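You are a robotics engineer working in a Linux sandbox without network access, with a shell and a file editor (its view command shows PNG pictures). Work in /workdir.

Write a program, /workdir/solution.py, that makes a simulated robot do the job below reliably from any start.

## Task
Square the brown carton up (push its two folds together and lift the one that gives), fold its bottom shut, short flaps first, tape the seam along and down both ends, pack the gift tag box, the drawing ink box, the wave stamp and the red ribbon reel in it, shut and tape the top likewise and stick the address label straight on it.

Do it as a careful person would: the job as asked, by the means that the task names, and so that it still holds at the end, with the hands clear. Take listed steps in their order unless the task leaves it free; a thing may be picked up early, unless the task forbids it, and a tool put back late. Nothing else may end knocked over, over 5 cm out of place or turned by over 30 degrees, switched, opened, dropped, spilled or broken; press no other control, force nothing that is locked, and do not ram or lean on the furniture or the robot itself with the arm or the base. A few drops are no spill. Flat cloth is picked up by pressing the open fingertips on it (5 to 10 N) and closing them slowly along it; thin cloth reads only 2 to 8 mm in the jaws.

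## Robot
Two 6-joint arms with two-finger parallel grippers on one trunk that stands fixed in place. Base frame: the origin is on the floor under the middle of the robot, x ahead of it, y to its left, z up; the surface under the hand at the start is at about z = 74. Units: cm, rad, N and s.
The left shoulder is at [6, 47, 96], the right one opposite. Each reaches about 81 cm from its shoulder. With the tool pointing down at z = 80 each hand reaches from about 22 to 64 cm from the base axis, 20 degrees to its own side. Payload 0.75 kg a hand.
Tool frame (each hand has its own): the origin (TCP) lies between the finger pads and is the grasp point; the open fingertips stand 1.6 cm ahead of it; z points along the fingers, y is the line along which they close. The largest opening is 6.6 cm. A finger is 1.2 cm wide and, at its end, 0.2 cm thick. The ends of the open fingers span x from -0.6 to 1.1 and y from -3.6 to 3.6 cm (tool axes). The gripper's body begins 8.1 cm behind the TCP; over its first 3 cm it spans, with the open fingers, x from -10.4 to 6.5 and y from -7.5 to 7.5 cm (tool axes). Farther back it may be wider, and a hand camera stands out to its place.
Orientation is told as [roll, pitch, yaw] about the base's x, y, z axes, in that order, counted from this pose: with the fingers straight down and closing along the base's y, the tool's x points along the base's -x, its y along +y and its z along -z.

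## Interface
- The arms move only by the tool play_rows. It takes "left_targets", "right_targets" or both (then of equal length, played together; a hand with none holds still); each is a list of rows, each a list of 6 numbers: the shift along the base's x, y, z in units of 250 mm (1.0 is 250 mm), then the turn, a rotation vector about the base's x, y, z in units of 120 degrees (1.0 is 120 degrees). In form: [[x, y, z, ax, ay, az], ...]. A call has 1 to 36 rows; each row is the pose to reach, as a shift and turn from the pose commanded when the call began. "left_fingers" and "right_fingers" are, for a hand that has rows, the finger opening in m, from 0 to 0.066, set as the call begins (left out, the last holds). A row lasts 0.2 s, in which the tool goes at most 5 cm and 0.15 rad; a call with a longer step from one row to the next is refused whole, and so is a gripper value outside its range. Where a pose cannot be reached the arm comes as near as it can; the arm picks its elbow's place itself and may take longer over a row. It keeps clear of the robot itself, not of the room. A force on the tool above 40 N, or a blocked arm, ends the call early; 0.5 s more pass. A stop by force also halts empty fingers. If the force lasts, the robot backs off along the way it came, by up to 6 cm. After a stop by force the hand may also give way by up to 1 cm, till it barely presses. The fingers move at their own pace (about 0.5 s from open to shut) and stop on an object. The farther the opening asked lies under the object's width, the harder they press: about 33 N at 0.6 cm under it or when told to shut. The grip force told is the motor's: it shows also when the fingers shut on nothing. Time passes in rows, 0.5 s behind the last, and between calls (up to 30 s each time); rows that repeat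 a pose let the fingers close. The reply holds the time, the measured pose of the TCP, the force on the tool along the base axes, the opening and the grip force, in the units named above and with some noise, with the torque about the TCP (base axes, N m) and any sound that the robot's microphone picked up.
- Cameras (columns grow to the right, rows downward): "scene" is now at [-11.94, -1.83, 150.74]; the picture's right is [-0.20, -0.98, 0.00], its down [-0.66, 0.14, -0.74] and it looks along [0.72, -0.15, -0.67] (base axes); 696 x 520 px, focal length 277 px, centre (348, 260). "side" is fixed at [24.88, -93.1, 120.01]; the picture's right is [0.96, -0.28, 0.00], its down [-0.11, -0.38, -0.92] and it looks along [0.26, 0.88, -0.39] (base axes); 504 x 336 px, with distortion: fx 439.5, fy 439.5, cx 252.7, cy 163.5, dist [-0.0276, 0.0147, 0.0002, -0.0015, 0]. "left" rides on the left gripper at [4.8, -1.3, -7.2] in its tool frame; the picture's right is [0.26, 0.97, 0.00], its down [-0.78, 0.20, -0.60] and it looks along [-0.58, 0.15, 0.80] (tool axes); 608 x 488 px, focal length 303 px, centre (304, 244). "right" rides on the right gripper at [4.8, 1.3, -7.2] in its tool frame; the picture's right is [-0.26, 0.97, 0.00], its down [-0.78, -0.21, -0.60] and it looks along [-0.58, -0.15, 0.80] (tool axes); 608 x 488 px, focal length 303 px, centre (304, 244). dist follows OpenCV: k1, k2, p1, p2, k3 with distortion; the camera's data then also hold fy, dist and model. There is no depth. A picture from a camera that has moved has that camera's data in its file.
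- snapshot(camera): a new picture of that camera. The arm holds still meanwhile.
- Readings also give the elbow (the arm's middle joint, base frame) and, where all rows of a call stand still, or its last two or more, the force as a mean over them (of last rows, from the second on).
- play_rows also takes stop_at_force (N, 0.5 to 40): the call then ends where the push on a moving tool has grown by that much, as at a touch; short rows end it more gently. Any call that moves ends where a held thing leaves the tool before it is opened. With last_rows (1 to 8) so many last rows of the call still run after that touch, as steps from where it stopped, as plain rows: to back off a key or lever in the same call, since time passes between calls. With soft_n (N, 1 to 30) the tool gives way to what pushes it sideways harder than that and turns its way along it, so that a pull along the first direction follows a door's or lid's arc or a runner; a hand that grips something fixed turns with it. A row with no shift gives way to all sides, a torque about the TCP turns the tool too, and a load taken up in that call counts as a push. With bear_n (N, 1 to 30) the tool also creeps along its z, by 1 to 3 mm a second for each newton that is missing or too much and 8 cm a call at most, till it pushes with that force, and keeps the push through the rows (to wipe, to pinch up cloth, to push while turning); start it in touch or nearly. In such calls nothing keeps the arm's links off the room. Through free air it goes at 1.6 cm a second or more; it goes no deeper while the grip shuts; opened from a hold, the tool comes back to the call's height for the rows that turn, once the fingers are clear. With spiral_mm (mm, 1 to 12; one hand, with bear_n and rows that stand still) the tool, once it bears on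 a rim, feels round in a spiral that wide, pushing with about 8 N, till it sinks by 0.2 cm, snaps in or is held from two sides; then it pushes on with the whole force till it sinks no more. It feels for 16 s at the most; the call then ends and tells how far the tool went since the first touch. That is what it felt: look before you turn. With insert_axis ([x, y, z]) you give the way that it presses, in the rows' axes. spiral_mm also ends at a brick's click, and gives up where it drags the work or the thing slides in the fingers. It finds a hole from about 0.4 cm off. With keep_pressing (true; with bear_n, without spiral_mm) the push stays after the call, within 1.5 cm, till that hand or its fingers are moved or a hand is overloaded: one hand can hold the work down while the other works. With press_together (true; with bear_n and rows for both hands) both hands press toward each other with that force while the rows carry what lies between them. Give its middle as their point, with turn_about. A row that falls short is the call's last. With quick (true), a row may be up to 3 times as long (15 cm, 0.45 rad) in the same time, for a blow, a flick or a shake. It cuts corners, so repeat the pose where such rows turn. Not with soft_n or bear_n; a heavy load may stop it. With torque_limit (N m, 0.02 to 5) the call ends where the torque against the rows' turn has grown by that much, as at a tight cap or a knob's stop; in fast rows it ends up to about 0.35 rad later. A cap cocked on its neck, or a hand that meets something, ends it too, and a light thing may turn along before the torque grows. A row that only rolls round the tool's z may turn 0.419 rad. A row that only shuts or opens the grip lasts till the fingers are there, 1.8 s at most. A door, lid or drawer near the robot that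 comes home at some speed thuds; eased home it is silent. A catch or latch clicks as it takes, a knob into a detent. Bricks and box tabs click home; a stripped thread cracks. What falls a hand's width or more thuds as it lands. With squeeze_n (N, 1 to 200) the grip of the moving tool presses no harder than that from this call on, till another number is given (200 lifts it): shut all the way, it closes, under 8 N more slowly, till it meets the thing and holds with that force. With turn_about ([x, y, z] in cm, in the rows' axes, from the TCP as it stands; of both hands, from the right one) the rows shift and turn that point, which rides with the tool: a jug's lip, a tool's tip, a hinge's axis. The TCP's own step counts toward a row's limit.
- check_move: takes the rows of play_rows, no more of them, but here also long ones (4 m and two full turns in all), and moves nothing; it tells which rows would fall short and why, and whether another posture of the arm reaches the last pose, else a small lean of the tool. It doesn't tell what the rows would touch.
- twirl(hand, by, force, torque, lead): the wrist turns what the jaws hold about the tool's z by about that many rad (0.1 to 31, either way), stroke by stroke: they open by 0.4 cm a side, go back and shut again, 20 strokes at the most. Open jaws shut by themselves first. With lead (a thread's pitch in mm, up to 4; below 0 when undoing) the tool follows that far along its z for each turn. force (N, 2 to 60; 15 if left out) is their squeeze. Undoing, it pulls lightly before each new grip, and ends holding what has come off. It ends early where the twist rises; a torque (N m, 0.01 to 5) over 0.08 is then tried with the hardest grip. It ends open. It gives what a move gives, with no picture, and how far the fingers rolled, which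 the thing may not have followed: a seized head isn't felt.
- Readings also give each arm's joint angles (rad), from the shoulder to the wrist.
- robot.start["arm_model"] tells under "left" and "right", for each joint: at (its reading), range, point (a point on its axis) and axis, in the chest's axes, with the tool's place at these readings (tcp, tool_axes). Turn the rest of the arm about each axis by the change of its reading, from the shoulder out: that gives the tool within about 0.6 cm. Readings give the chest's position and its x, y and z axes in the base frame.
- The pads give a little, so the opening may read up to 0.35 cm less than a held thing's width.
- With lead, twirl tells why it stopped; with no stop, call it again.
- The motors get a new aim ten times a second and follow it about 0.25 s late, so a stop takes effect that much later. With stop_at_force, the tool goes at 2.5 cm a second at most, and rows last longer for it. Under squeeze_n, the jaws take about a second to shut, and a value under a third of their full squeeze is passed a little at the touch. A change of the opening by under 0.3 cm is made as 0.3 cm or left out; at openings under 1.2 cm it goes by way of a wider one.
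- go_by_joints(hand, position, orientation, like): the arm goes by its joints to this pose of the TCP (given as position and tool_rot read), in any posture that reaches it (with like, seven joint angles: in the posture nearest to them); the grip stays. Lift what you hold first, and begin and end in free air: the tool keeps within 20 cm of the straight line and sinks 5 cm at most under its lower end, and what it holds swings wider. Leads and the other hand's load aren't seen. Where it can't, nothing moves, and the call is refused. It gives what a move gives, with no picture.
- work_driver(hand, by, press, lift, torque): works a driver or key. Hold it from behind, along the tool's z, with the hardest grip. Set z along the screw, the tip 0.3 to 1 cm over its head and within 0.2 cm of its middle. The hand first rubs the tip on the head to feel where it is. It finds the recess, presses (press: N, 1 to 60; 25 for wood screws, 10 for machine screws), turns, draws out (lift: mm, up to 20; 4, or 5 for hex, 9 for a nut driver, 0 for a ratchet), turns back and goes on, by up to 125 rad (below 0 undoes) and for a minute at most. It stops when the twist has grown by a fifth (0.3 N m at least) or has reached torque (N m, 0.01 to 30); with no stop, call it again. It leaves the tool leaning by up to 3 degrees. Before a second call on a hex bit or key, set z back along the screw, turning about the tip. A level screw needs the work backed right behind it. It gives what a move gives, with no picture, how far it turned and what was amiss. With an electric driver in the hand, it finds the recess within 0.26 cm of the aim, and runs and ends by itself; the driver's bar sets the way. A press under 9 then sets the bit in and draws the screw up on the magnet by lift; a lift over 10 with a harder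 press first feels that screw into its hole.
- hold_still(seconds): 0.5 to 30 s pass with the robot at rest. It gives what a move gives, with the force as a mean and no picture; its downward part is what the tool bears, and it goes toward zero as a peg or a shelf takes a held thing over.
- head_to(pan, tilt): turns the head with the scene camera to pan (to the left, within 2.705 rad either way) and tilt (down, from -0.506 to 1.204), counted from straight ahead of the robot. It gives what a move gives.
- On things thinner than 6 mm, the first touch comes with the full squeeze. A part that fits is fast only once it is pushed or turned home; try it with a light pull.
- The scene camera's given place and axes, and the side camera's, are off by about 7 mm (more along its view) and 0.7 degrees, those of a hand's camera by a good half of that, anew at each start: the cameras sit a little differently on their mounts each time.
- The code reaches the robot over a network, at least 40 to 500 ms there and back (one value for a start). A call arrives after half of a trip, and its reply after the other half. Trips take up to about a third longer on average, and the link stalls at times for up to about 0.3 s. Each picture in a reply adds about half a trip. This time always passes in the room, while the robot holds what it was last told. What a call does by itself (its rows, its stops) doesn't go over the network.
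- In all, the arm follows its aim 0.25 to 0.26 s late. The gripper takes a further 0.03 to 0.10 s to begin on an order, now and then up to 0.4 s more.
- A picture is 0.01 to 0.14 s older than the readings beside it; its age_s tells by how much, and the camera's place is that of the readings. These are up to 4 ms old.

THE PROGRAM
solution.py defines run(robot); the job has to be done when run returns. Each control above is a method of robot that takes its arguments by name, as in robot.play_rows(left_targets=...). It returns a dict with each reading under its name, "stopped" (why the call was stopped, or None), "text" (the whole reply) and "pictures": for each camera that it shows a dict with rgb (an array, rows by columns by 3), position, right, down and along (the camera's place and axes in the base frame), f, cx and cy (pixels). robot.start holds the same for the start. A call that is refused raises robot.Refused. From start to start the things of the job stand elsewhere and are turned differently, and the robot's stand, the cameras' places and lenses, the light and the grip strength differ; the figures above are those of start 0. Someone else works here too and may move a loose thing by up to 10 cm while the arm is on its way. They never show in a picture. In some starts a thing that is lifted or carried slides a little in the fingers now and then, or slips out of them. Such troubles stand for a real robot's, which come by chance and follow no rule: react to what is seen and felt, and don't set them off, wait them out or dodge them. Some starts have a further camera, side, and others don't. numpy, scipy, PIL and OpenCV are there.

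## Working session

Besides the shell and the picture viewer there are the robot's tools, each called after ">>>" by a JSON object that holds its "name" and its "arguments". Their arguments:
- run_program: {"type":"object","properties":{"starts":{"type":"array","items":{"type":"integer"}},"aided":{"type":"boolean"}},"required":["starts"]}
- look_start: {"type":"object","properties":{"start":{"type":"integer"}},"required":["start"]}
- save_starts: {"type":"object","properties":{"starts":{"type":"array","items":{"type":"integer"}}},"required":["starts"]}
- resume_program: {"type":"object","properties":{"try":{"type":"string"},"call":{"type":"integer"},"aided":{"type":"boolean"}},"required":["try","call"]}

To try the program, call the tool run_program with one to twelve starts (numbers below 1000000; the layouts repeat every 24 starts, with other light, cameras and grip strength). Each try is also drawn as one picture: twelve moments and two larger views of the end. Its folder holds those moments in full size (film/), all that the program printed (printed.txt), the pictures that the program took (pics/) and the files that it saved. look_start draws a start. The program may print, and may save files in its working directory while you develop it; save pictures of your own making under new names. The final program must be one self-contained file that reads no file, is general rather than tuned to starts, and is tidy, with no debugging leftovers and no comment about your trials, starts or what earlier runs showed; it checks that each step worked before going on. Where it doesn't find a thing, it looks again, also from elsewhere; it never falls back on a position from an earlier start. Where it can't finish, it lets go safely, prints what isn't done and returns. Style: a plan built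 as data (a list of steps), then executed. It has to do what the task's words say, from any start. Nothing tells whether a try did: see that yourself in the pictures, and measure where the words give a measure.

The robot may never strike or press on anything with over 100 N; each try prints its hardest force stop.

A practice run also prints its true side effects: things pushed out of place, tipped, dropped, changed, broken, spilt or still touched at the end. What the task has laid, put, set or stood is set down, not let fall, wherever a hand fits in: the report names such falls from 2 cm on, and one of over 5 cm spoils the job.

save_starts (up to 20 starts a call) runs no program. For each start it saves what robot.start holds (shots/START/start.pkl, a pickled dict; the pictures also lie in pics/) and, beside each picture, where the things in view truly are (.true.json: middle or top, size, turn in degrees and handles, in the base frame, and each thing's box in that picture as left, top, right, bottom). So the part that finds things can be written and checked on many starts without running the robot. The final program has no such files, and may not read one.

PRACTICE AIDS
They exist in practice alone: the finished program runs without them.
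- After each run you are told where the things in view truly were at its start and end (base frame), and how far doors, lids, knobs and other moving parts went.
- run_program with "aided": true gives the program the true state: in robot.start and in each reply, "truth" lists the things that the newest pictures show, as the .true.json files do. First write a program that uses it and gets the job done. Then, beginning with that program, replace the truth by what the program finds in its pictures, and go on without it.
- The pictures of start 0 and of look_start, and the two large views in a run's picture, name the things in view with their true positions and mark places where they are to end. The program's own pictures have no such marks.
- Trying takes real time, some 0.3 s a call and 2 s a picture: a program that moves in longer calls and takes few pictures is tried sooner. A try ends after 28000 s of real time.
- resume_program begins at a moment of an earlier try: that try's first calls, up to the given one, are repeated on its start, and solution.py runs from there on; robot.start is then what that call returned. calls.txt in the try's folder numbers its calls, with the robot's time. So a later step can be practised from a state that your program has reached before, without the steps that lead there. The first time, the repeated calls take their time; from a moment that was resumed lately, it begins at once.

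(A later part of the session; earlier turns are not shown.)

View /workdir/tmp/m.png

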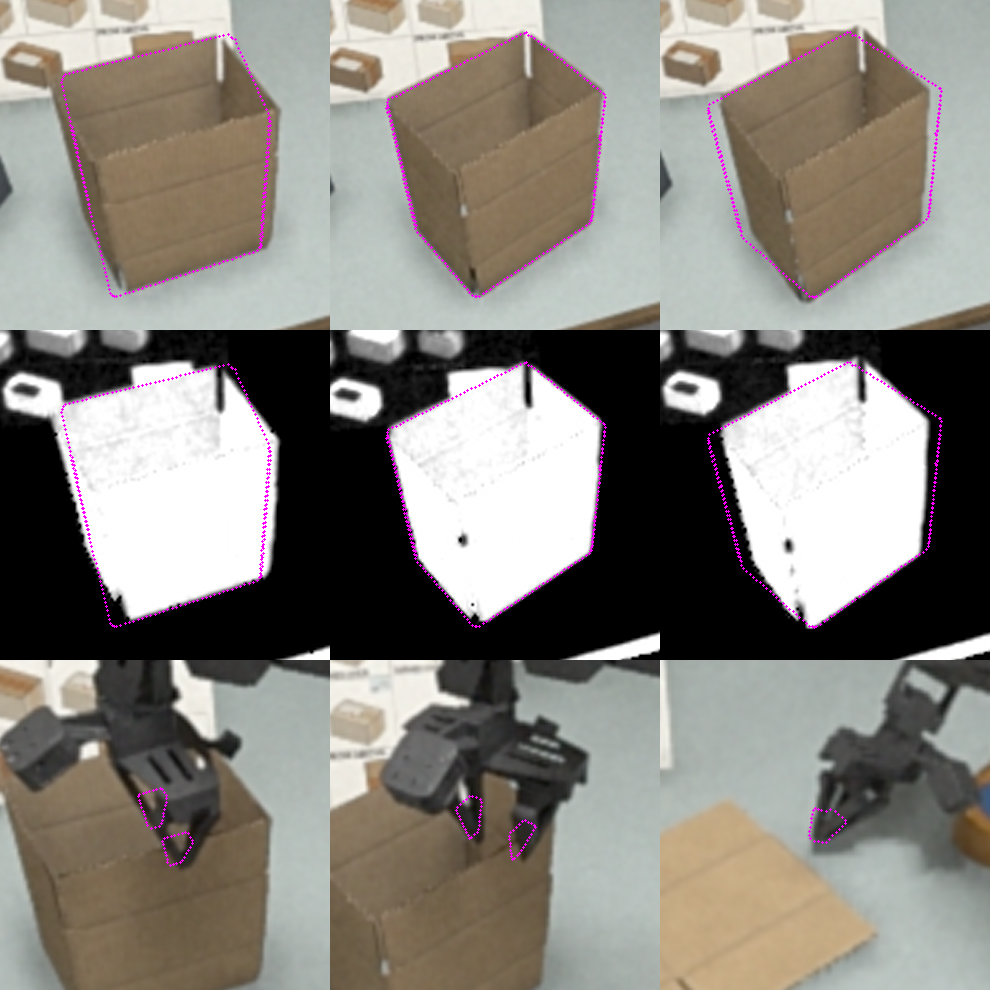

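```bash
cd /workdir; ls; wc -l src/*.py dev/harness.py; cat b.sh; cat src/a_geometry.py src/b_arms.py
```

```text
b.sh
dev
pics
runs
shots
solution.py
src
start0
tmp
  121 src/a_geometry.py
  317 src/b_arms.py
  248 src/c_vision.py
   85 src/d_things.py
  170 src/e_job.py
  282 src/f_handling.py
  343 src/g_carton.py
  279 src/h_tape.py
   60 src/z_plan.py
  111 dev/harness.py
 2016 total
#!/bin/bash
# b.sh            final build;   b.sh 'python config'   dev build
cd /workdir
cat src/*.py > solution.py
if [ $# -gt 0 ]; then cat dev/harness.py >> solution.py; for a in "$@"; do if [ -f "$a" ]; then cat "$a" >> solution.py; else echo "$a" >> solution.py; fi; done; fi
python3 -c "exec(compile(open('/workdir/solution.py').read(),'solution.py','exec'))" && wc -l solution.py
"""Square up, fold, tape, pack, shut and label a carton with two arms.

Lengths are in cm and forces in N.  Headings, tilts and flap angles are in degrees, joint angles in rad.
"""
import itertools
import math
import re
from dataclasses import dataclass, field

import cv2
import numpy as np
from scipy.optimize import least_squares
from scipy.spatial.transform import Rotation

# ---------------------------------------------------------------- geometry

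UP = np.array([0.0, 0.0, 1.0])
NONE = np.zeros(3)
TABLE = 74.0
TOOL_DOWN = np.diag([-1.0, 1.0, -1.0])
TIP = 1.6


class Trouble(Exception):
    """A step did not go as planned."""


def vec(*values):
    return np.array(values, float)


def norm(v):
    return float(np.linalg.norm(v))


def unit(v):
    return v / norm(v)


def sind(degrees):
    return math.sin(math.radians(degrees))


def cosd(degrees):
    return math.cos(math.radians(degrees))


def wrap(degrees, period=360):
    return (degrees + period / 2) % period - period / 2


def level(heading):
    """The level unit vector with this heading."""
    return vec(cosd(heading), sind(heading), 0)


def heading_of(v):
    return math.degrees(math.atan2(v[1], v[0]))


def at_height(point, z):
    return vec(point[0], point[1], z)


def rot_y(a):
    c, s = math.cos(a), math.sin(a)
    return np.array([[c, 0, s], [0, 1.0, 0], [-s, 0, c]])


def rot_z(a):
    c, s = math.cos(a), math.sin(a)
    return np.array([[c, -s, 0], [s, c, 0], [0, 0, 1.0]])


def yawed(degrees):
    return rot_z(math.radians(degrees))


def exp_rot(v):
    return cv2.Rodrigues(np.asarray(v, float))[0]


def log_rot(matrix):
    return Rotation.from_matrix(matrix).as_rotvec()


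def about(axis, degrees):
    return exp_rot(axis * math.radians(degrees))


def aim(heading, tilt, roll=0.0):
    """Tool axes that lean from straight down toward a heading, then roll about the fingers."""
    return yawed(heading) @ rot_y(math.radians(180 - tilt)) @ yawed(roll)


def tip_at(point, axes):
    """The tool pose that puts the fingertips at a point."""
    return point - axes[:, 2] * TIP, axes


def shifted(pose, shift):
    return pose[0] + shift, pose[1]


def gap(a, b):
    """The distance and the angle between two poses."""
    return norm(a[0] - b[0]), math.acos(np.clip((np.sum(a[1] * b[1]) - 1) / 2, -1, 1))


def between(a, b, count):
    """Evenly spaced poses after a, up to b."""
    turn = log_rot(b[1] @ a[1].T)
    return [(a[0] + (b[0] - a[0]) * i / count, exp_rot(turn * i / count) @ a[1]) for i in range(1, count + 1)]


def cuboid(xs, ys, zs):
    return np.array([[x, y, z] for x in xs for y in ys for z in zs], float)


def drum(x, y, radius, zs, sides=20):
    return np.array([[x + radius * cosd(a), y + radius * sind(a), z] for a in np.arange(sides) * 360 / sides for z in zs])


# ---------------------------------------------------------------- the arms

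HANDS = ('left', 'right')
OTHER = {'left': 'right', 'right': 'left'}
UPPER_ARM, FOREARM, WRIST, ELBOW_BEND = 30.594, 30.0, 20.0, 0.1974
LOW_STOPS = vec(-3.054, -1.815, 0.62, -3.054, -1.832, -3.054)
HIGH_STOPS = vec(3.054, 1.2217, 3.106, 3.054, 2.199, 3.054)
TRAILING = vec(1.5, 10, 7, 3, 3, 4) / 1000
STIFFNESS = vec(86, 270, 225, 35, 75, 20) * 100
WIDEST = 6.6
HAND_HULL = np.vstack([cuboid((0,), (-3.6, 3.6), (TIP,)), cuboid((-2.2, 2.2), (-8, 8), (-6.5, -9.5)),
                       cuboid((6.5,), (-3, 3), (-7, -9)), cuboid((-10.4,), (-2.5, 2.5), (-10, -13.5)),
                       cuboid((-3, 3), (-3, 3), (-WRIST,))])


class Slipped(Trouble):
    """What the fingers held has left them."""


def joint_room(joints):
    return float(min((joints - LOW_STOPS).min(), (HIGH_STOPS - joints).min()))


class Arm:
    """One arm's kinematics, its latest readings and what it has been told.  A pose is (TCP, tool axes)."""

    def __init__(self, name):
        self.name, self.sense = name, -1.0 if name == 'left' else 1.0
        self.shoulder, self.offset = vec(6, -47 * self.sense, 96), NONE
        self.pose = self.goal = self.sent = self.joints = self.aimed = self.force = self.width = None
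        self.trim, self.push, self.local, self.lag = NONE, NONE, NONE, np.zeros(6)
        self.load = None

    def read(self, reply):
        turn = Rotation.from_euler('xyz', reply[f'{self.name}_tool_rot']).as_matrix()
        self.pose = vec(*reply[f'{self.name}_position']) + self.offset, turn @ TOOL_DOWN
        self.joints = np.delete(vec(*reply[f'{self.name}_joint angles']), 2)
        self.force, self.width = vec(*reply[f'{self.name}_contact_force']), reply[f'{self.name}_gripper_width']

    def rest(self):
        """Take the measured pose for the commanded one."""
        self.goal, self.sent, self.aimed = self.pose, self.pose, self.joints
        self.trim = self.push = NONE

    def seen_off(self, by):
        """The hand has been seen so far from where it was thought to be."""
        self.offset, self.shoulder = self.offset + by, self.shoulder + by
        self.pose, self.goal, self.sent = (shifted(pose, by) for pose in (self.pose, self.goal, self.sent))

    def seen_off_here(self, by):
        """The same, but only till the hand travels elsewhere."""
        self.seen_off(by)
        self.local = self.local + by

    def chain(self, joints):
        """The pose, the elbow, the wrist and the axes of the six joints."""
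        waist = rot_z(self.sense * joints[0])
        elbow = self.shoulder + waist @ rot_y(joints[1] + ELBOW_BEND)[:, 2] * UPPER_ARM
        forearm = waist @ rot_y(joints[1] + joints[2])
        wrist = elbow + forearm[:, 2] * FOREARM
        rolled = forearm @ rot_z(self.sense * joints[3])
        axes = rolled @ rot_y(joints[4]) @ rot_z(self.sense * joints[5])
        pins = [self.sense * UP, waist[:, 1], waist[:, 1], self.sense * forearm[:, 2], rolled[:, 1], self.sense * axes[:, 2]]
        return (wrist + axes[:, 2] * WRIST, axes), elbow, wrist, np.array(pins)

    def postures(self, pose):
        """Both sets of joint angles that give a pose, whatever the joints' stops."""
        x, y, z = pose[0] - pose[1][:, 2] * WRIST - self.shoulder
        span = math.sqrt(x * x + y * y + z * z)
        if not 5 < span < UPPER_ARM + FOREARM - 0.01:
            return []
        waist, slope = math.atan2(y, x), math.atan2(math.hypot(x, y), z)
        upper = slope - math.acos((UPPER_ARM ** 2 + span ** 2 - FOREARM ** 2) / (2 * UPPER_ARM * span)) - ELBOW_BEND
        fore = slope + math.acos((FOREARM ** 2 + span ** 2 - UPPER_ARM ** 2) / (2 * FOREARM * span))
        m = (rot_z(waist) @ rot_y(fore)).T @ pose[1]
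        bend = math.acos(min(1.0, max(-1.0, m[2, 2])))
        return [vec(self.sense * waist, upper, fore - upper, self.sense * math.atan2(k * m[1, 2], k * m[0, 2]),
                    k * bend, self.sense * math.atan2(k * m[2, 1], -k * m[2, 0])) for k in (1, -1)]

    def nearest(self, pose, joints):
        return min(self.postures(pose), key=lambda q: abs(q - joints)[3:5].sum(), default=None)

    def room_along(self, joints, path):
        """The least distance from the joints' stops and from a straight wrist along a path; below 0 if it is not possible."""
        room, last = joint_room(joints), path[0]
        for pose in path[1:]:
            distance, angle = gap(last, pose)
            for part in between(last, pose, math.ceil(max(distance / 4, angle / 0.15, 1))):
                following = self.nearest(part, joints)
                if following is None or abs(following - joints).max() > 0.9:
                    return -1.0
                joints, room = following, min(room, joint_room(following), abs(following[4]) - 0.1)
            last = pose
        return room

    def posture_for(self, path):
        """The room along a path and the joint angles to begin it with."""
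        options = [(self.room_along(q, path), q) for q in self.postures(path[0])]
        return max(options, key=lambda o: min(o[0], 0.25) + 0.1 * (o[1][4] > 0) * (o[0] > 0.05), default=(-1.0, None))

    def commands(self, path, push):
        """What to command so that the soft joints follow a path and press with a force: (pose, joints' state) a row."""
        lag, last, rows = self.lag, self.aimed, []
        for i, pose in enumerate(path):
            joints = self.nearest(shifted(pose, self.trim), last)
            if joints is None or joint_room(joints) < min(-0.1, joint_room(last) - 1e-6) or abs(joints - last).max() > 0.7:
                raise Trouble(f'the {self.name} arm cannot follow its path at {np.round(pose[0])}')
            lag, last = np.clip(lag + (joints - last) / 0.012, -1, 1), joints
            (tcp, _), elbow, wrist, pins = self.chain(joints)
            levers = np.cross(pins, tcp - np.array([self.shoulder, self.shoulder, elbow, wrist, wrist, wrist]))
            upper, fore, hand = np.diff([self.shoulder, elbow, wrist, tcp], axis=0) @ np.cross(pins[1], UP) / (30, 30, 20)
            sag = vec(0, 12 * upper + 11 * fore + 3 * hand, 6 * fore + 3 * hand, -0.55 * levers[3, 2], -0.25 * levers[4, 2], 0) / 1000
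            force = self.push + (push - self.push) * min(1, (i + 1) / min(len(path), 4))
            rows.append((self.chain(joints + TRAILING * lag - sag + levers @ force / STIFFNESS)[0], (lag, joints)))
        return rows

    def raised(self, pose, floor):
        """The pose lifted till hand and load clear a height, and drawn in if the arm is too short for that."""
        hull = HAND_HULL if self.load is None else np.vstack([HAND_HULL, self.load])
        tcp = pose[0] + UP * max(0.0, floor - pose[0][2] - (hull @ pose[1][2]).min())
        out = tcp - pose[1][:, 2] * WRIST - self.shoulder
        if tcp[2] > pose[0][2] and norm(out) > 58:
            tcp = tcp - unit(at_height(out, 0)) * (norm(out[:2]) - math.sqrt(58 ** 2 - out[2] ** 2))
        return tcp, pose[1]

    def sweep(self, first, last, floor):
        """A path that is straight in the joints but keeps above a height."""
        for count in range(2, 120):
            path = [self.chain(first + (last - first) * i / count)[0] for i in range(count + 1)]
            steps = np.array([gap(a, b) for a, b in zip(path, path[1:])]).max(0)
            if steps[0] < 4.4 and steps[1] < 0.135 and abs(last - first).max() / count < 0.2:
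                break
        return [self.raised(pose, floor) for pose in path[1:]]


class Motion:
    """Moves the two arms along paths."""

    def __init__(self, robot):
        self.robot = robot
        self.left, self.right = Arm('left'), Arm('right')
        self.arms = {'left': self.left, 'right': self.right}
        self.heard = []
        self.read(robot.start)
        for arm in self.arms.values():
            arm.rest()

    def read(self, reply):
        for arm in self.arms.values():
            arm.read(reply)
        self.heard += str(reply.get('heard') or '').replace(',', ' ').split()

    def play(self, paths, fingers=None, push=None, **options):
        """Play one path for each named hand, a pose a row."""
        count = max(map(len, paths.values()))
        paths = {hand: path + path[-1:] * (count - len(path)) for hand, path in paths.items()}
        push = {hand: (push or {}).get(hand, self.arms[hand].push) for hand in paths}
        options.update({f'{hand}_fingers': min(width, WIDEST) / 100 for hand, width in (fingers or {}).items()})
        for _ in range(8):
            paths = self._play_till_stop(paths, push, options)
            if not paths:
                return
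        raise Trouble('the arm stops again and again')

    def _play_till_stop(self, paths, push, options):
        """Returns what is left of the paths after a harmless stop."""
        arms = [self.arms[hand] for hand in paths]
        rows, last = [], [arm.sent for arm in arms]
        for i, row in enumerate(zip(*(arm.commands(paths[arm.name], push[arm.name]) for arm in arms))):
            steps = np.array([gap(a, b[0]) for a, b in zip(last, row)]).max(0)
            parts = math.ceil(max(steps[0] / 4.9, steps[1] / 0.147, 1))
            rows += [(i, poses, [state for _, state in row]) for poses in zip(*(between(a, b[0], parts) for a, b in zip(last, row)))]
            last = rows[-1][1]
        for first in range(0, len(rows), 36):
            chunk = rows[first:first + 36]
            targets = {f'{arm.name}_targets': [[*((poses[k][0] - arm.sent[0]) / 25).tolist(),
                                                *(log_rot(poses[k][1] @ arm.sent[1].T) * 1.5 / math.pi).tolist()]
                                               for _, poses, _ in chunk] for k, arm in enumerate(arms)}
            reply = self.robot.play_rows(**targets, **options)
            self.read(reply)
            short = [key for key in reply if 'out of reach' in key]
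            if reply['stopped'] or short:
                for arm in arms:
                    arm.rest()
                why = reply['stopped'] or short[0]
                if 'left the tool' not in why:
                    raise Trouble(why)
                if any(arm.load is not None and (len(arms) == 1 or f'{arm.name} hand' in why) for arm in arms):
                    raise Slipped(why)
                row = int((re.findall(r'row (\d+)', why) or [1])[0])
                return {hand: path[chunk[min(row, len(chunk)) - 1][0]:] for hand, path in paths.items()}
            for arm, pose, state in zip(arms, *chunk[-1][1:]):
                arm.goal, arm.sent, arm.push = paths[arm.name][chunk[-1][0]], pose, push[arm.name]
                arm.lag, arm.aimed = state
        return None

    def move(self, ways, speed=15.0, spin=0.6, hold=0, **options):
        """Go straight through a pose or a list of poses with each named hand, both in step."""
        ways = {hand: way if isinstance(way, list) else [way] for hand, way in ways.items()}
        paths = {hand: [self.arms[hand].goal] for hand in ways}
        for k in range(max(map(len, ways.values()))):
            ends = {hand: way[min(k, len(way) - 1)] for hand, way in ways.items()}
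            distance, angle = np.array([gap(paths[hand][-1], ends[hand]) for hand in ways]).max(0)
            count = math.ceil(max(distance / speed * 5, angle / spin * 5, 1) - 1e-6)
            for hand in ways:
                paths[hand] += between(paths[hand][-1], ends[hand], count)
        self.play({hand: path[1:] + path[-1:] * hold for hand, path in paths.items()}, **options)

    def shift(self, hand, by, **options):
        self.move({hand: shifted(self.arms[hand].goal, by)}, **options)

    def stay(self, hands, rows=3, **options):
        self.play({hand: [self.arms[hand].goal] * rows for hand in hands}, **options)

    def grip(self, hand, width, rows=4, **options):
        self.stay([hand], rows, fingers={hand: width}, **options)

    def settle(self, *hands, within=0.25):
        """In free air: trim the command till the hands read where they are meant to be."""
        for _ in range(3):
            off = [arm for arm in map(self.arms.get, hands) if norm(arm.goal[0] - arm.pose[0]) > within]
            if not off:
                return
            for arm in off:
                arm.trim = arm.trim + 0.8 * np.clip(arm.goal[0] - arm.pose[0], -1.5, 1.5)
            self.stay([arm.name for arm in off], 2)

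    def descend(self, hand, pose, speed=7.0):
        """Go down to a pose, gently over the last part; False, and up again, if something is in the way."""
        arm = self.arms[hand]
        first = arm.goal
        stages = between(first, pose, math.ceil(gap(first, pose)[0] / 1.2))
        for stage in stages:
            self.move({hand: stage}, speed)
            if arm.pose[0][2] - stage[0][2] > 0.85:
                self.move({hand: first})
                return False
        return True

    def lower(self, hand, pose):
        """Go down to a pose in small steps, but no farther than the hand follows."""
        arm = self.arms[hand]
        for stage in between(arm.goal, pose, math.ceil(gap(arm.goal, pose)[0] / 0.6)):
            before = arm.pose[0][2]
            self.move({hand: stage}, speed=3, hold=1)
            if before - arm.pose[0][2] < 0.2 and arm.pose[0][2] - stage[0][2] > 0.4:
                return False
        return True

    def feel(self, poses):
        """Lower each hand from above its pose in small steps till it sinks no more; returns how far above the pose it is then."""
        depth = dict.fromkeys(poses, -0.9)
        self.move({hand: shifted(pose, UP * 0.9) for hand, pose in poses.items()}, speed=4, hold=1)
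        sinking = list(poses)
        while sinking:
            before = {hand: self.arms[hand].pose[0][2] for hand in sinking}
            for hand in sinking:
                depth[hand] += 0.45
            self.move({hand: shifted(poses[hand], -UP * depth[hand]) for hand in sinking}, speed=2.5, hold=1)
            sinking = [hand for hand in sinking if before[hand] - self.arms[hand].pose[0][2] > 0.15
                       or self.arms[hand].pose[0][2] - self.arms[hand].goal[0][2] < 0.1]
            if max(depth.values()) > 2.6:
                raise Trouble('nothing is felt under the fingers')
        log('felt', *[f'{h} {depth[h]:.1f} {self.arms[h].pose[0][2] - poses[h][0][2]:.2f}' for h in poses])
        return {hand: self.arms[hand].pose[0][2] - pose[0][2] for hand, pose in poses.items()}

    def press(self, poses, force):
        """Feel for what lies under each hand at its pose and press on it."""
        heights = self.feel(poses)
        for hand, height in heights.items():
            self.arms[hand].seen_off_here(-UP * height)
        self.move(poses, speed=3, hold=1, push=dict.fromkeys(poses, -UP * force))
        return heights

    def by_joints(self, arm, pose, joints):
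        turn = Rotation.from_matrix(pose[1] @ TOOL_DOWN).as_euler('xyz')
        reply = self.robot.go_by_joints(hand=arm.name, position=(pose[0] - arm.offset).tolist(), orientation=turn.tolist(),
                                        like=np.insert(joints, 2, 0).tolist())
        self.read(reply)
        arm.rest()
        if reply['stopped']:
            raise Trouble(reply['stopped'])
        arm.goal, arm.sent, arm.aimed = pose, pose, arm.nearest(pose, arm.joints)

    def lift(self, hands, floor, push=None):
        """Ease off and rise till these hands clear a height."""
        arms = [self.arms[hand] for hand in hands]
        ups = {arm.name: arm.raised(arm.goal, floor) for arm in arms}
        push = {hand: (push or {}).get(hand, NONE) for hand in hands}
        if any(gap(ups[arm.name], arm.goal)[0] > 0.2 or norm(arm.push - push[arm.name]) > 0 for arm in arms):
            self.move(ups, speed=18, push=push)

    def travel(self, ways, floor, fingers=None, speed=15.0, push=None):
        """Up, across above a height and down to the first pose of each way, in a posture that can go on along that way."""
        ways = {hand: way if isinstance(way, list) else [way] for hand, way in ways.items()}
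        self.lift(list(ways), floor, push)
        paths = {}
        for hand, way in ways.items():
            arm = self.arms[hand]
            arm.seen_off_here(-arm.local)
            arm.trim, above = NONE, arm.raised(way[0], floor)
            room, joints = arm.posture_for([above] + way)
            if room < -0.05:
                raise Trouble(f'the {hand} hand cannot reach {np.round(way[0][0])}')
            present = arm.nearest(arm.goal, arm.joints)
            if present[4] * joints[4] < 0 or min(abs(present[4]), abs(joints[4])) < 0.12:
                self.lift([hand], floor + 7, push)
                above = arm.raised(above, floor + 7)
                self.by_joints(arm, above, arm.nearest(above, joints))
                paths[hand] = [above]
            else:
                paths[hand] = arm.sweep(present, joints, floor)
        self.play(paths, fingers, push)
        if any(gap(self.arms[hand].goal, way[0])[0] > 0.05 for hand, way in ways.items()):
            self.move({hand: way[0] for hand, way in ways.items()}, speed)
```

```bash
cd /workdir; cat src/c_vision.py src/d_things.py
```

```text
# ---------------------------------------------------------------- pictures

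# Hues as (log red/green, log blue/green), counted from the hue of the table top.
HUES = {'card': (0.26, -0.30), 'cream': (0.12, -0.17), 'tape': (0.48, -0.85), 'yellow': (0.24, -1.15),
        'teal': (-0.70, 0.06), 'blue': (-0.48, 0.46), 'navy': (-0.20, 0.52), 'red': (1.10, 0.05)}


def ramp(values, low, high):
    return np.clip((values - low) / (high - low), 0, 1)


def sample(image, pixels):
    pixels = pixels.astype(np.float32)
    return cv2.remap(image, pixels[..., 0], pixels[..., 1], cv2.INTER_LINEAR, borderMode=cv2.BORDER_CONSTANT)


class Picture:
    """One picture, its camera's place, and how much each pixel looks like each paint."""

    def __init__(self, raw, known_table=None):
        self.eye = vec(*raw['position'])
        self.axes = Rotation.from_matrix(np.column_stack([raw['right'], raw['down'], raw['along']])).as_matrix()
        self.focal, self.centre = raw['f'], vec(raw['cx'], raw['cy'])
        self.rgb = cv2.GaussianBlur(np.asarray(raw['rgb'], np.float32), (0, 0), 0.6)
        logs = np.log(self.rgb + 8)
        hue = np.dstack([logs[..., 0] - logs[..., 1], logs[..., 2] - logs[..., 1]])
        self.table = self._table_colour(hue) or known_table or (-0.055, -0.04, 160.0)
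        self.hue = hue - np.float32(self.table[:2])
        self.light = self.rgb.max(2) / self.table[2]
        pale = np.linalg.norm(self.hue - np.float32([0.05, 0]), axis=2) < 0.17
        self.clear = 1 - ((self.light < 0.5) & pale | (self.light < 0.14)).astype(np.float32)
        self.paints = {}

    def _table_colour(self, hue):
        rows, cols = np.mgrid[0:hue.shape[0]:3, 0:hue.shape[1]:3].reshape(2, -1)
        x, y, _ = self.onto(np.column_stack([cols, rows]), TABLE).T
        hues, green = hue[rows, cols], self.rgb[rows, cols, 1]
        keep = (abs(x - 51) < 17) & (abs(y + 40) < 56) & (green > 70) & (abs(hues - [-0.06, -0.045]).max(1) < 0.11)
        if keep.sum() < 300:
            return None
        hues, green = hues[keep], green[keep]
        middle = np.median(hues, 0)
        for radius in (0.05, 0.035, 0.03):
            near = np.linalg.norm(hues - middle, axis=1) < max(radius, np.linalg.norm(hues - middle, axis=1).min() + 0.01)
            middle = np.median(hues[near], 0)
        return float(middle[0]), float(middle[1]), float(np.percentile(green[near], 80))

    def hidden_only_by(self, parts):
        """Take dark places outside these convex parts for shadows, not for the robot."""
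        self.clear = np.maximum(self.clear, 1 - stencil([self.project(part) for part in parts], self.clear.shape))

    def project(self, points):
        local = (points - self.eye) @ self.axes
        return local[..., :2] / np.maximum(local[..., 2:], 0.5) * self.focal + self.centre

    def onto(self, pixels, z):
        """Where the rays through these pixels meet a level plane."""
        rays = np.column_stack([(pixels - self.centre) / self.focal, np.ones(len(pixels))]) @ self.axes.T
        return self.eye + rays * ((z - self.eye[2]) / np.minimum(rays[:, 2:], -1e-3))

    def paint(self, names):
        """From 0 to 1 for each pixel: does it bear one of these paints?"""
        if names == 'robot':
            return ramp(self.light, 0.85, 0.4)
        if names not in self.paints:
            self.paints[names] = (np.max([self._likeness(name) for name in names.split()], 0) * self.clear).astype(np.float32)
        return self.paints[names]

    def _likeness(self, name):
        red, blue = self.hue[..., 0], self.hue[..., 1]
        if name == 'white':
            bright = np.maximum(ramp(self.light, 1.12, 1.3), ramp(red, 0.025, 0.06) * ramp(self.light, 0.55, 0.75))
            return bright * (abs(red - 0.06) < 0.16) * (abs(blue - 0.02) < 0.1)
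        if name == 'table':
            return ramp(np.hypot(red, blue), 0.07, 0.035) * (self.light < 1.25)
        size = math.hypot(*HUES[name])
        a, b = vec(*HUES[name]) / size
        along, across = (red * a + blue * b) / size, abs(red * b - blue * a)
        likeness = ramp(along, 0.15, 0.85) * ramp(across - 0.22 * along * size, 0.09, 0.04)
        if name == 'tape':
            likeness *= ramp(along, 0.55, 0.7)
        if name == 'cream':
            likeness *= ramp(self.light, 0.95, 1.15) * ramp(along, 1.9, 1.5)
        return likeness

    def top_view(self, image, middle, reach, z, cell):
        """A square of a level plane as seen from above; rows run along x and columns along y."""
        steps = np.arange(-round(reach / cell), round(reach / cell) + 1) * cell
        x, y = np.meshgrid(middle[0] + steps, middle[1] + steps, indexing='ij')
        return sample(image, self.project(np.dstack([x, y, np.full_like(x, z)])))


# A shape is a function from a vector of parameters to a list of (paints, corners of a convex part).
# The first of a part's paints is the one that tells it from other things.

def stencil(outlines, size):
    mask = np.zeros(size, np.uint8)
    for outline in outlines:
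        hull = cv2.convexHull(np.clip(outline * 16, -1e6, 1e6).astype(np.int32))
        cv2.fillConvexPoly(mask, hull, 1, shift=4)
    return mask


def search(picture, shape, guess, reach, turns):
    """Slide a shape's outline over the table for each turn; its parameters begin with x, y and yaw."""
    guess = np.array(guess, float)
    corners = np.vstack([part for _, part in shape(guess)])
    z = corners[:, 2].mean()
    radius = np.linalg.norm(picture.onto(picture.project(corners), z)[:, :2] - guess[:2], axis=1).max() * 1.15 + 2
    cell = float(np.clip(radius / 30, 0.25, 0.6))
    half = round(min(radius, 45) / cell)
    views = {}
    best = (-9.0, guess)
    for turn in turns:
        trial = guess + np.eye(len(guess))[2] * turn
        parts, score, area = shape(trial), 0, 0
        for names in {names for names, _ in parts}:
            if names not in views:
                views[names] = [picture.top_view(image, guess, half * cell + reach, z, cell)
                                for image in (picture.paint(names), picture.paint(names.split()[0]), picture.clear)]
            like, key, clear = views[names]
            flat = [(picture.onto(picture.project(p), z)[:, :2] - guess[:2])[:, ::-1] / cell + half for n, p in parts if n == names]
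            inside = stencil(flat, (2 * half + 1,) * 2).astype(np.float32)
            around = cv2.dilate(inside, np.ones((9, 9))) - inside
            score = score + cv2.matchTemplate(0.6 * like + 1.4 * key - 0.5 * clear - 0.2, inside, cv2.TM_CCORR)
            score = score - 0.6 * cv2.matchTemplate(like, around, cv2.TM_CCORR)
            area += inside.sum()
        row, col = np.unravel_index(score.argmax(), score.shape)
        if score[row, col] / max(area, 1) > best[0]:
            trial[:2] += (vec(row, col) - (score.shape[0] - 1) / 2) * cell
            best = (score[row, col] / max(area, 1), trial)
    return best[1]


def outline_samples(picture, parts):
    """Points on the outline of each paint: two corner numbers, the share between them, the outward normal."""
    pixels = [picture.project(part) for _, part in parts]
    hulls = [cv2.convexHull(p.astype(np.float32), returnPoints=False)[:, 0] for p in pixels]
    sides = []
    for p, hull in zip(pixels, hulls):
        along = np.roll(p[hull], -1, 0) - p[hull]
        length = np.linalg.norm(along, axis=1) + 1e-9
        sides.append((length, along[:, ::-1] * [1, -1] / length[:, None]))
    spacing = max(1.2, sum(length.clip(0, 900).sum() for length, _ in sides) / (250 * len(parts) ** 0.5))
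    samples, first = {}, 0
    for k, ((names, _), p, hull, (length, normals)) in enumerate(zip(parts, pixels, hulls, sides)):
        counts = np.round(length.clip(0, 900) / spacing).astype(int)
        side = np.repeat(np.arange(len(hull)), counts)
        share = (np.arange(len(side)) - np.repeat(np.cumsum(counts) - counts, counts) + 0.5) / counts[side]
        a, b = hull[side], np.roll(hull, -1)[side]
        beyond = p[a] + (p[b] - p[a]) * share[:, None] + normals[side] * 0.7
        free = np.ones(len(side), bool)
        for j, (other, _) in enumerate(parts):
            if j != k and other == names:
                free &= (np.einsum('sij,ij->si', beyond[:, None] - pixels[j][hulls[j]], sides[j][1]) > 0).any(1)
        samples.setdefault(names, []).append(np.column_stack([a + first, b + first, share, normals[side]])[free])
        first += len(p)
    return {names: np.vstack(rows) for names, rows in samples.items()}


def edge_offsets(picture, names, points, normals, width, on_dark):
    """How far along each normal the paint ends (nan where it does not), and whether that place is in plain view."""
    steps = np.arange(-width - 2, width + 2.01, 0.5)
    line = points[:, None] + normals[:, None] * steps[:, None]
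    like, rgb, clear = (sample(image, line) for image in (picture.paint(names), picture.rgb, picture.clear))
    drop = like[:, :-8] - like[:, 8:]
    slope = np.linalg.norm(rgb[:, 3:-5] - rgb[:, 5:-3], axis=2)
    strength = slope * ramp(drop, 0.25, 0.7) * np.exp(-0.4 * (steps[4:-4] / width) ** 2)
    rows = np.arange(len(points))
    peak = strength[:, 1:-1].argmax(1) + 1
    before, top, after = (strength[rows, peak + k] for k in (-1, 0, 1))
    offset = steps[4:-4][peak] + 0.5 * np.clip((before - after) / np.minimum(2 * (before - 2 * top + after), -1e-6), -0.5, 0.5)
    found = (top > 2) & (drop[rows, peak] > 0.35)
    middle = len(steps) // 2
    shown = (clear[:, middle - 4] > 0.5) | (names == 'robot')
    if not on_dark:
        found &= clear[rows, peak + 8] > 0.5
        shown &= clear[:, middle + 4] > 0.5
    return np.where(found, offset, np.nan), shown


@dataclass
class Fit:
    values: np.ndarray
    edges: float
    fill: float
    shown: float

    @property
    def good(self):
        return self.edges > 0.5 and self.fill > 0.4 and self.shown > 0.3


def refine(picture, shape, guess, spread, slack=1.5, on_dark=False):
    """Move a shape's outline onto the picture's edges.  spread: how far each parameter may be from the guess."""
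    guess, spread = np.array(guess, float), np.array(spread, float)
    free = spread > 0

    def corners(step):
        values = guess.copy()
        values[free] += step * spread[free]
        return values, picture.project(np.vstack([part for _, part in shape(values)]))

    def on_outline(pixels, rows):
        a, b = pixels[rows[:, 0].astype(int)], pixels[rows[:, 1].astype(int)]
        return a + (b - a) * rows[:, 2:3]

    step, hits, shown = np.zeros(free.sum()), 0, np.zeros(1, bool)
    scale = picture.focal / norm(shape(guess)[0][1].mean(0) - picture.eye)
    fine = max(1.0, 0.12 * scale)
    for share in (1, 1, 0.6, 0.4, 0.25, 0.15):
        width = round(max(2 * fine, slack * scale * share))
        values, pixels = corners(step)
        found, shown = [], []
        for names, rows in outline_samples(picture, shape(values)).items():
            if len(rows):
                offset, plain = edge_offsets(picture, names, on_outline(pixels, rows), rows[:, 3:], width, on_dark)
                found.append(np.column_stack([rows, offset])[np.isfinite(offset)])
                shown += list(plain)
        if sum(map(len, found)) < 8:
            return Fit(values, 0.0, 0.0, 0.0)
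        rows = np.vstack(found)
        base = on_outline(pixels, rows)
        slopes = np.column_stack([((on_outline(corners(step + 1e-3 * one)[1], rows) - base) * rows[:, 3:5]).sum(1) * 1e3
                                  for one in np.eye(len(step))])
        change = np.zeros_like(step)
        for _ in range(6):
            miss = rows[:, 5] - slopes @ change
            weight = 1 / (1 + (miss / max(0.6 * fine, width * 0.35)) ** 2) ** 2 / (2 * fine) ** 2
            change = np.linalg.solve(slopes.T * weight @ slopes + np.eye(len(step)), slopes.T * weight @ rows[:, 5] - step)
        step = step + change
        hits = (abs(rows[:, 5] - slopes @ change) < 1.2 * fine).sum()
    values = corners(step)[0]
    parts, like, area = shape(values), 0.0, 1e-6
    for names in {names for names, _ in parts}:
        inside = stencil([picture.project(p) for n, p in parts if n == names], picture.clear.shape)
        like += (picture.paint(names) * inside).sum()
        area += (np.maximum(picture.clear, names == 'robot') * inside).sum()
    return Fit(values, min(1.0, hits / max(sum(shown), 8)), float(like / area), float(np.mean(shown)))


def locate(picture, shape, guess, reach, turns, spread, on_dark=False):
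    """Search for a shape within reach of a guess, then fit it."""
    rough = search(picture, shape, guess, reach, turns)
    if norm(rough[:2] - guess[:2]) > 3:
        rough = search(picture, shape, rough, 3, np.array(turns) - (rough[2] - guess[2]))
    return refine(picture, shape, rough, spread, on_dark=on_dark)

# ---------------------------------------------------------------- the things of the job

LENGTH, WIDTH, BOARD, FLAP = 20.0, 14.0, 0.35, 7.05
LONG_HINGE, SHORT_HINGE = 5.07, 4.68
LABEL_HEIGHT = 81.5


@dataclass(frozen=True)
class Goods:
    name: str
    size: tuple
    paints: str
    period: int
    depth: float


GIFT = Goods('gift tag box', (9.0, 5.2, 3.0), 'teal white', 180, 1.9)
INK = Goods('drawing ink box', (4.2, 4.2, 5.5), 'yellow navy', 90, 2.4)
STAMP = Goods('wave stamp', (6.4, 4.0, 2.7), 'cream card', 180, 1.7)
REEL = Goods('red ribbon reel', (5.2, 5.2, 2.4), 'red white', 15, 1.6)
GOODS = (GIFT, INK, STAMP, REEL)


def placed(points, values, z=0.0):
    return points @ yawed(values[2]).T + vec(values[0], values[1], z)


def goods_shape(goods):
    """Parameters: x, y, yaw, height of the foot."""
    a, b, c = goods.size
    body = drum(0, 0, a / 2, (0, c)) if goods is REEL else cuboid((-a / 2, a / 2), (-b / 2, b / 2), (0, c))
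    return lambda values: [(goods.paints, placed(body, values, values[3]))]


def label_shape(values):
    """Parameters: x, y, heading of the long side, height."""
    return [('white', placed(cuboid((-5.7, 5.7), (-3.8, 3.8), (0,)), values, values[3]))]


GUN_PARTS = [('blue', cuboid((-6.55, 6.55), (-1.05, 1.05), (-1.4, 1.4))), ('tape blue', drum(12.45, 2.7, 5.3, (-2.5, 2.5))),
             ('blue navy', drum(12.45, 2.7, 3.6, (2.5,)))]
GUN_MIDDLE = TABLE + 2.9


def gun_shape(values):
    """The tape gun on its side.  Parameters: x, y, heading and height of the handle."""
    return [(names, placed(part, values, values[3])) for names, part in GUN_PARTS]


def finger_shape(axes, width):
    """Both fingers of a hand.  Parameters: x, y, nothing, z of the TCP."""
    finger = np.vstack([cuboid((-0.3, 0.85), (0, 0.2), (TIP,)), cuboid((-0.65, 1.55), (0, 1.26), (-1.5,))]) + vec(0, width / 2, 0)
    return lambda values: [('robot', values[[0, 1, 3]] + (finger * (1, side, 1)) @ axes.T) for side in (1, -1)]


def panel(a, b, across, outward):
    return np.array([p + q + r for p in (a, b) for q in (NONE, across) for r in (NONE, outward * BOARD)])


def tube_shape(values):
    """The carton on its side.  Parameters: x, y of the lower wall, heading of the flaps, angle of the side walls, height."""
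    lean = vec(0, -cosd(values[3]), sind(values[3])) * WIDTH + UP * 0.1
    left, right = vec(0, LENGTH / 2, BOARD), vec(0, -LENGTH / 2, BOARD)
    outward = np.cross(lean, vec(1, 0, 0)) / WIDTH
    walls = [(left, right, -UP, LONG_HINGE), (left + lean, right + lean, UP, LONG_HINGE),
             (left, left + lean, outward, SHORT_HINGE), (right, right + lean, -outward, SHORT_HINGE)]
    return [('card', placed(panel(a - vec(hinge + FLAP, 0, 0), b - vec(hinge + FLAP, 0, 0), vec(2 * (hinge + FLAP), 0, 0), n), values, values[4]))
            for a, b, n, hinge in walls]


def box_shape(middle_height):
    """The standing carton.  Parameters: x, y, heading of its length, skew, then how far the upper flaps
    are folded in: left and right long flap, front and back short flap."""
    def shape(values):
        along, across = vec(1, 0, 0), vec(sind(values[3]), cosd(values[3]), 0)
        sides = [(across * sign * WIDTH / 2, along * LENGTH, vec(0, sign, 0), LONG_HINGE) for sign in (1, -1)]
        sides += [(along * sign * LENGTH / 2, across * WIDTH, np.cross(across, UP) * sign, SHORT_HINGE) for sign in (1, -1)]
        parts = []
        for (middle, span, outward, hinge), fold in zip(sides, values[4:8]):
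            a, b = middle - span / 2 + UP * hinge, middle + span / 2 + UP * hinge
            parts.append(panel(a, b, UP * (TABLE - middle_height - hinge), outward))
            parts.append(panel(a, b, (UP * cosd(fold) - outward * sind(fold)) * FLAP, outward * cosd(fold) + UP * sind(fold)))
        return [('card', placed(part, values, middle_height)) for part in parts]
    return shape
```

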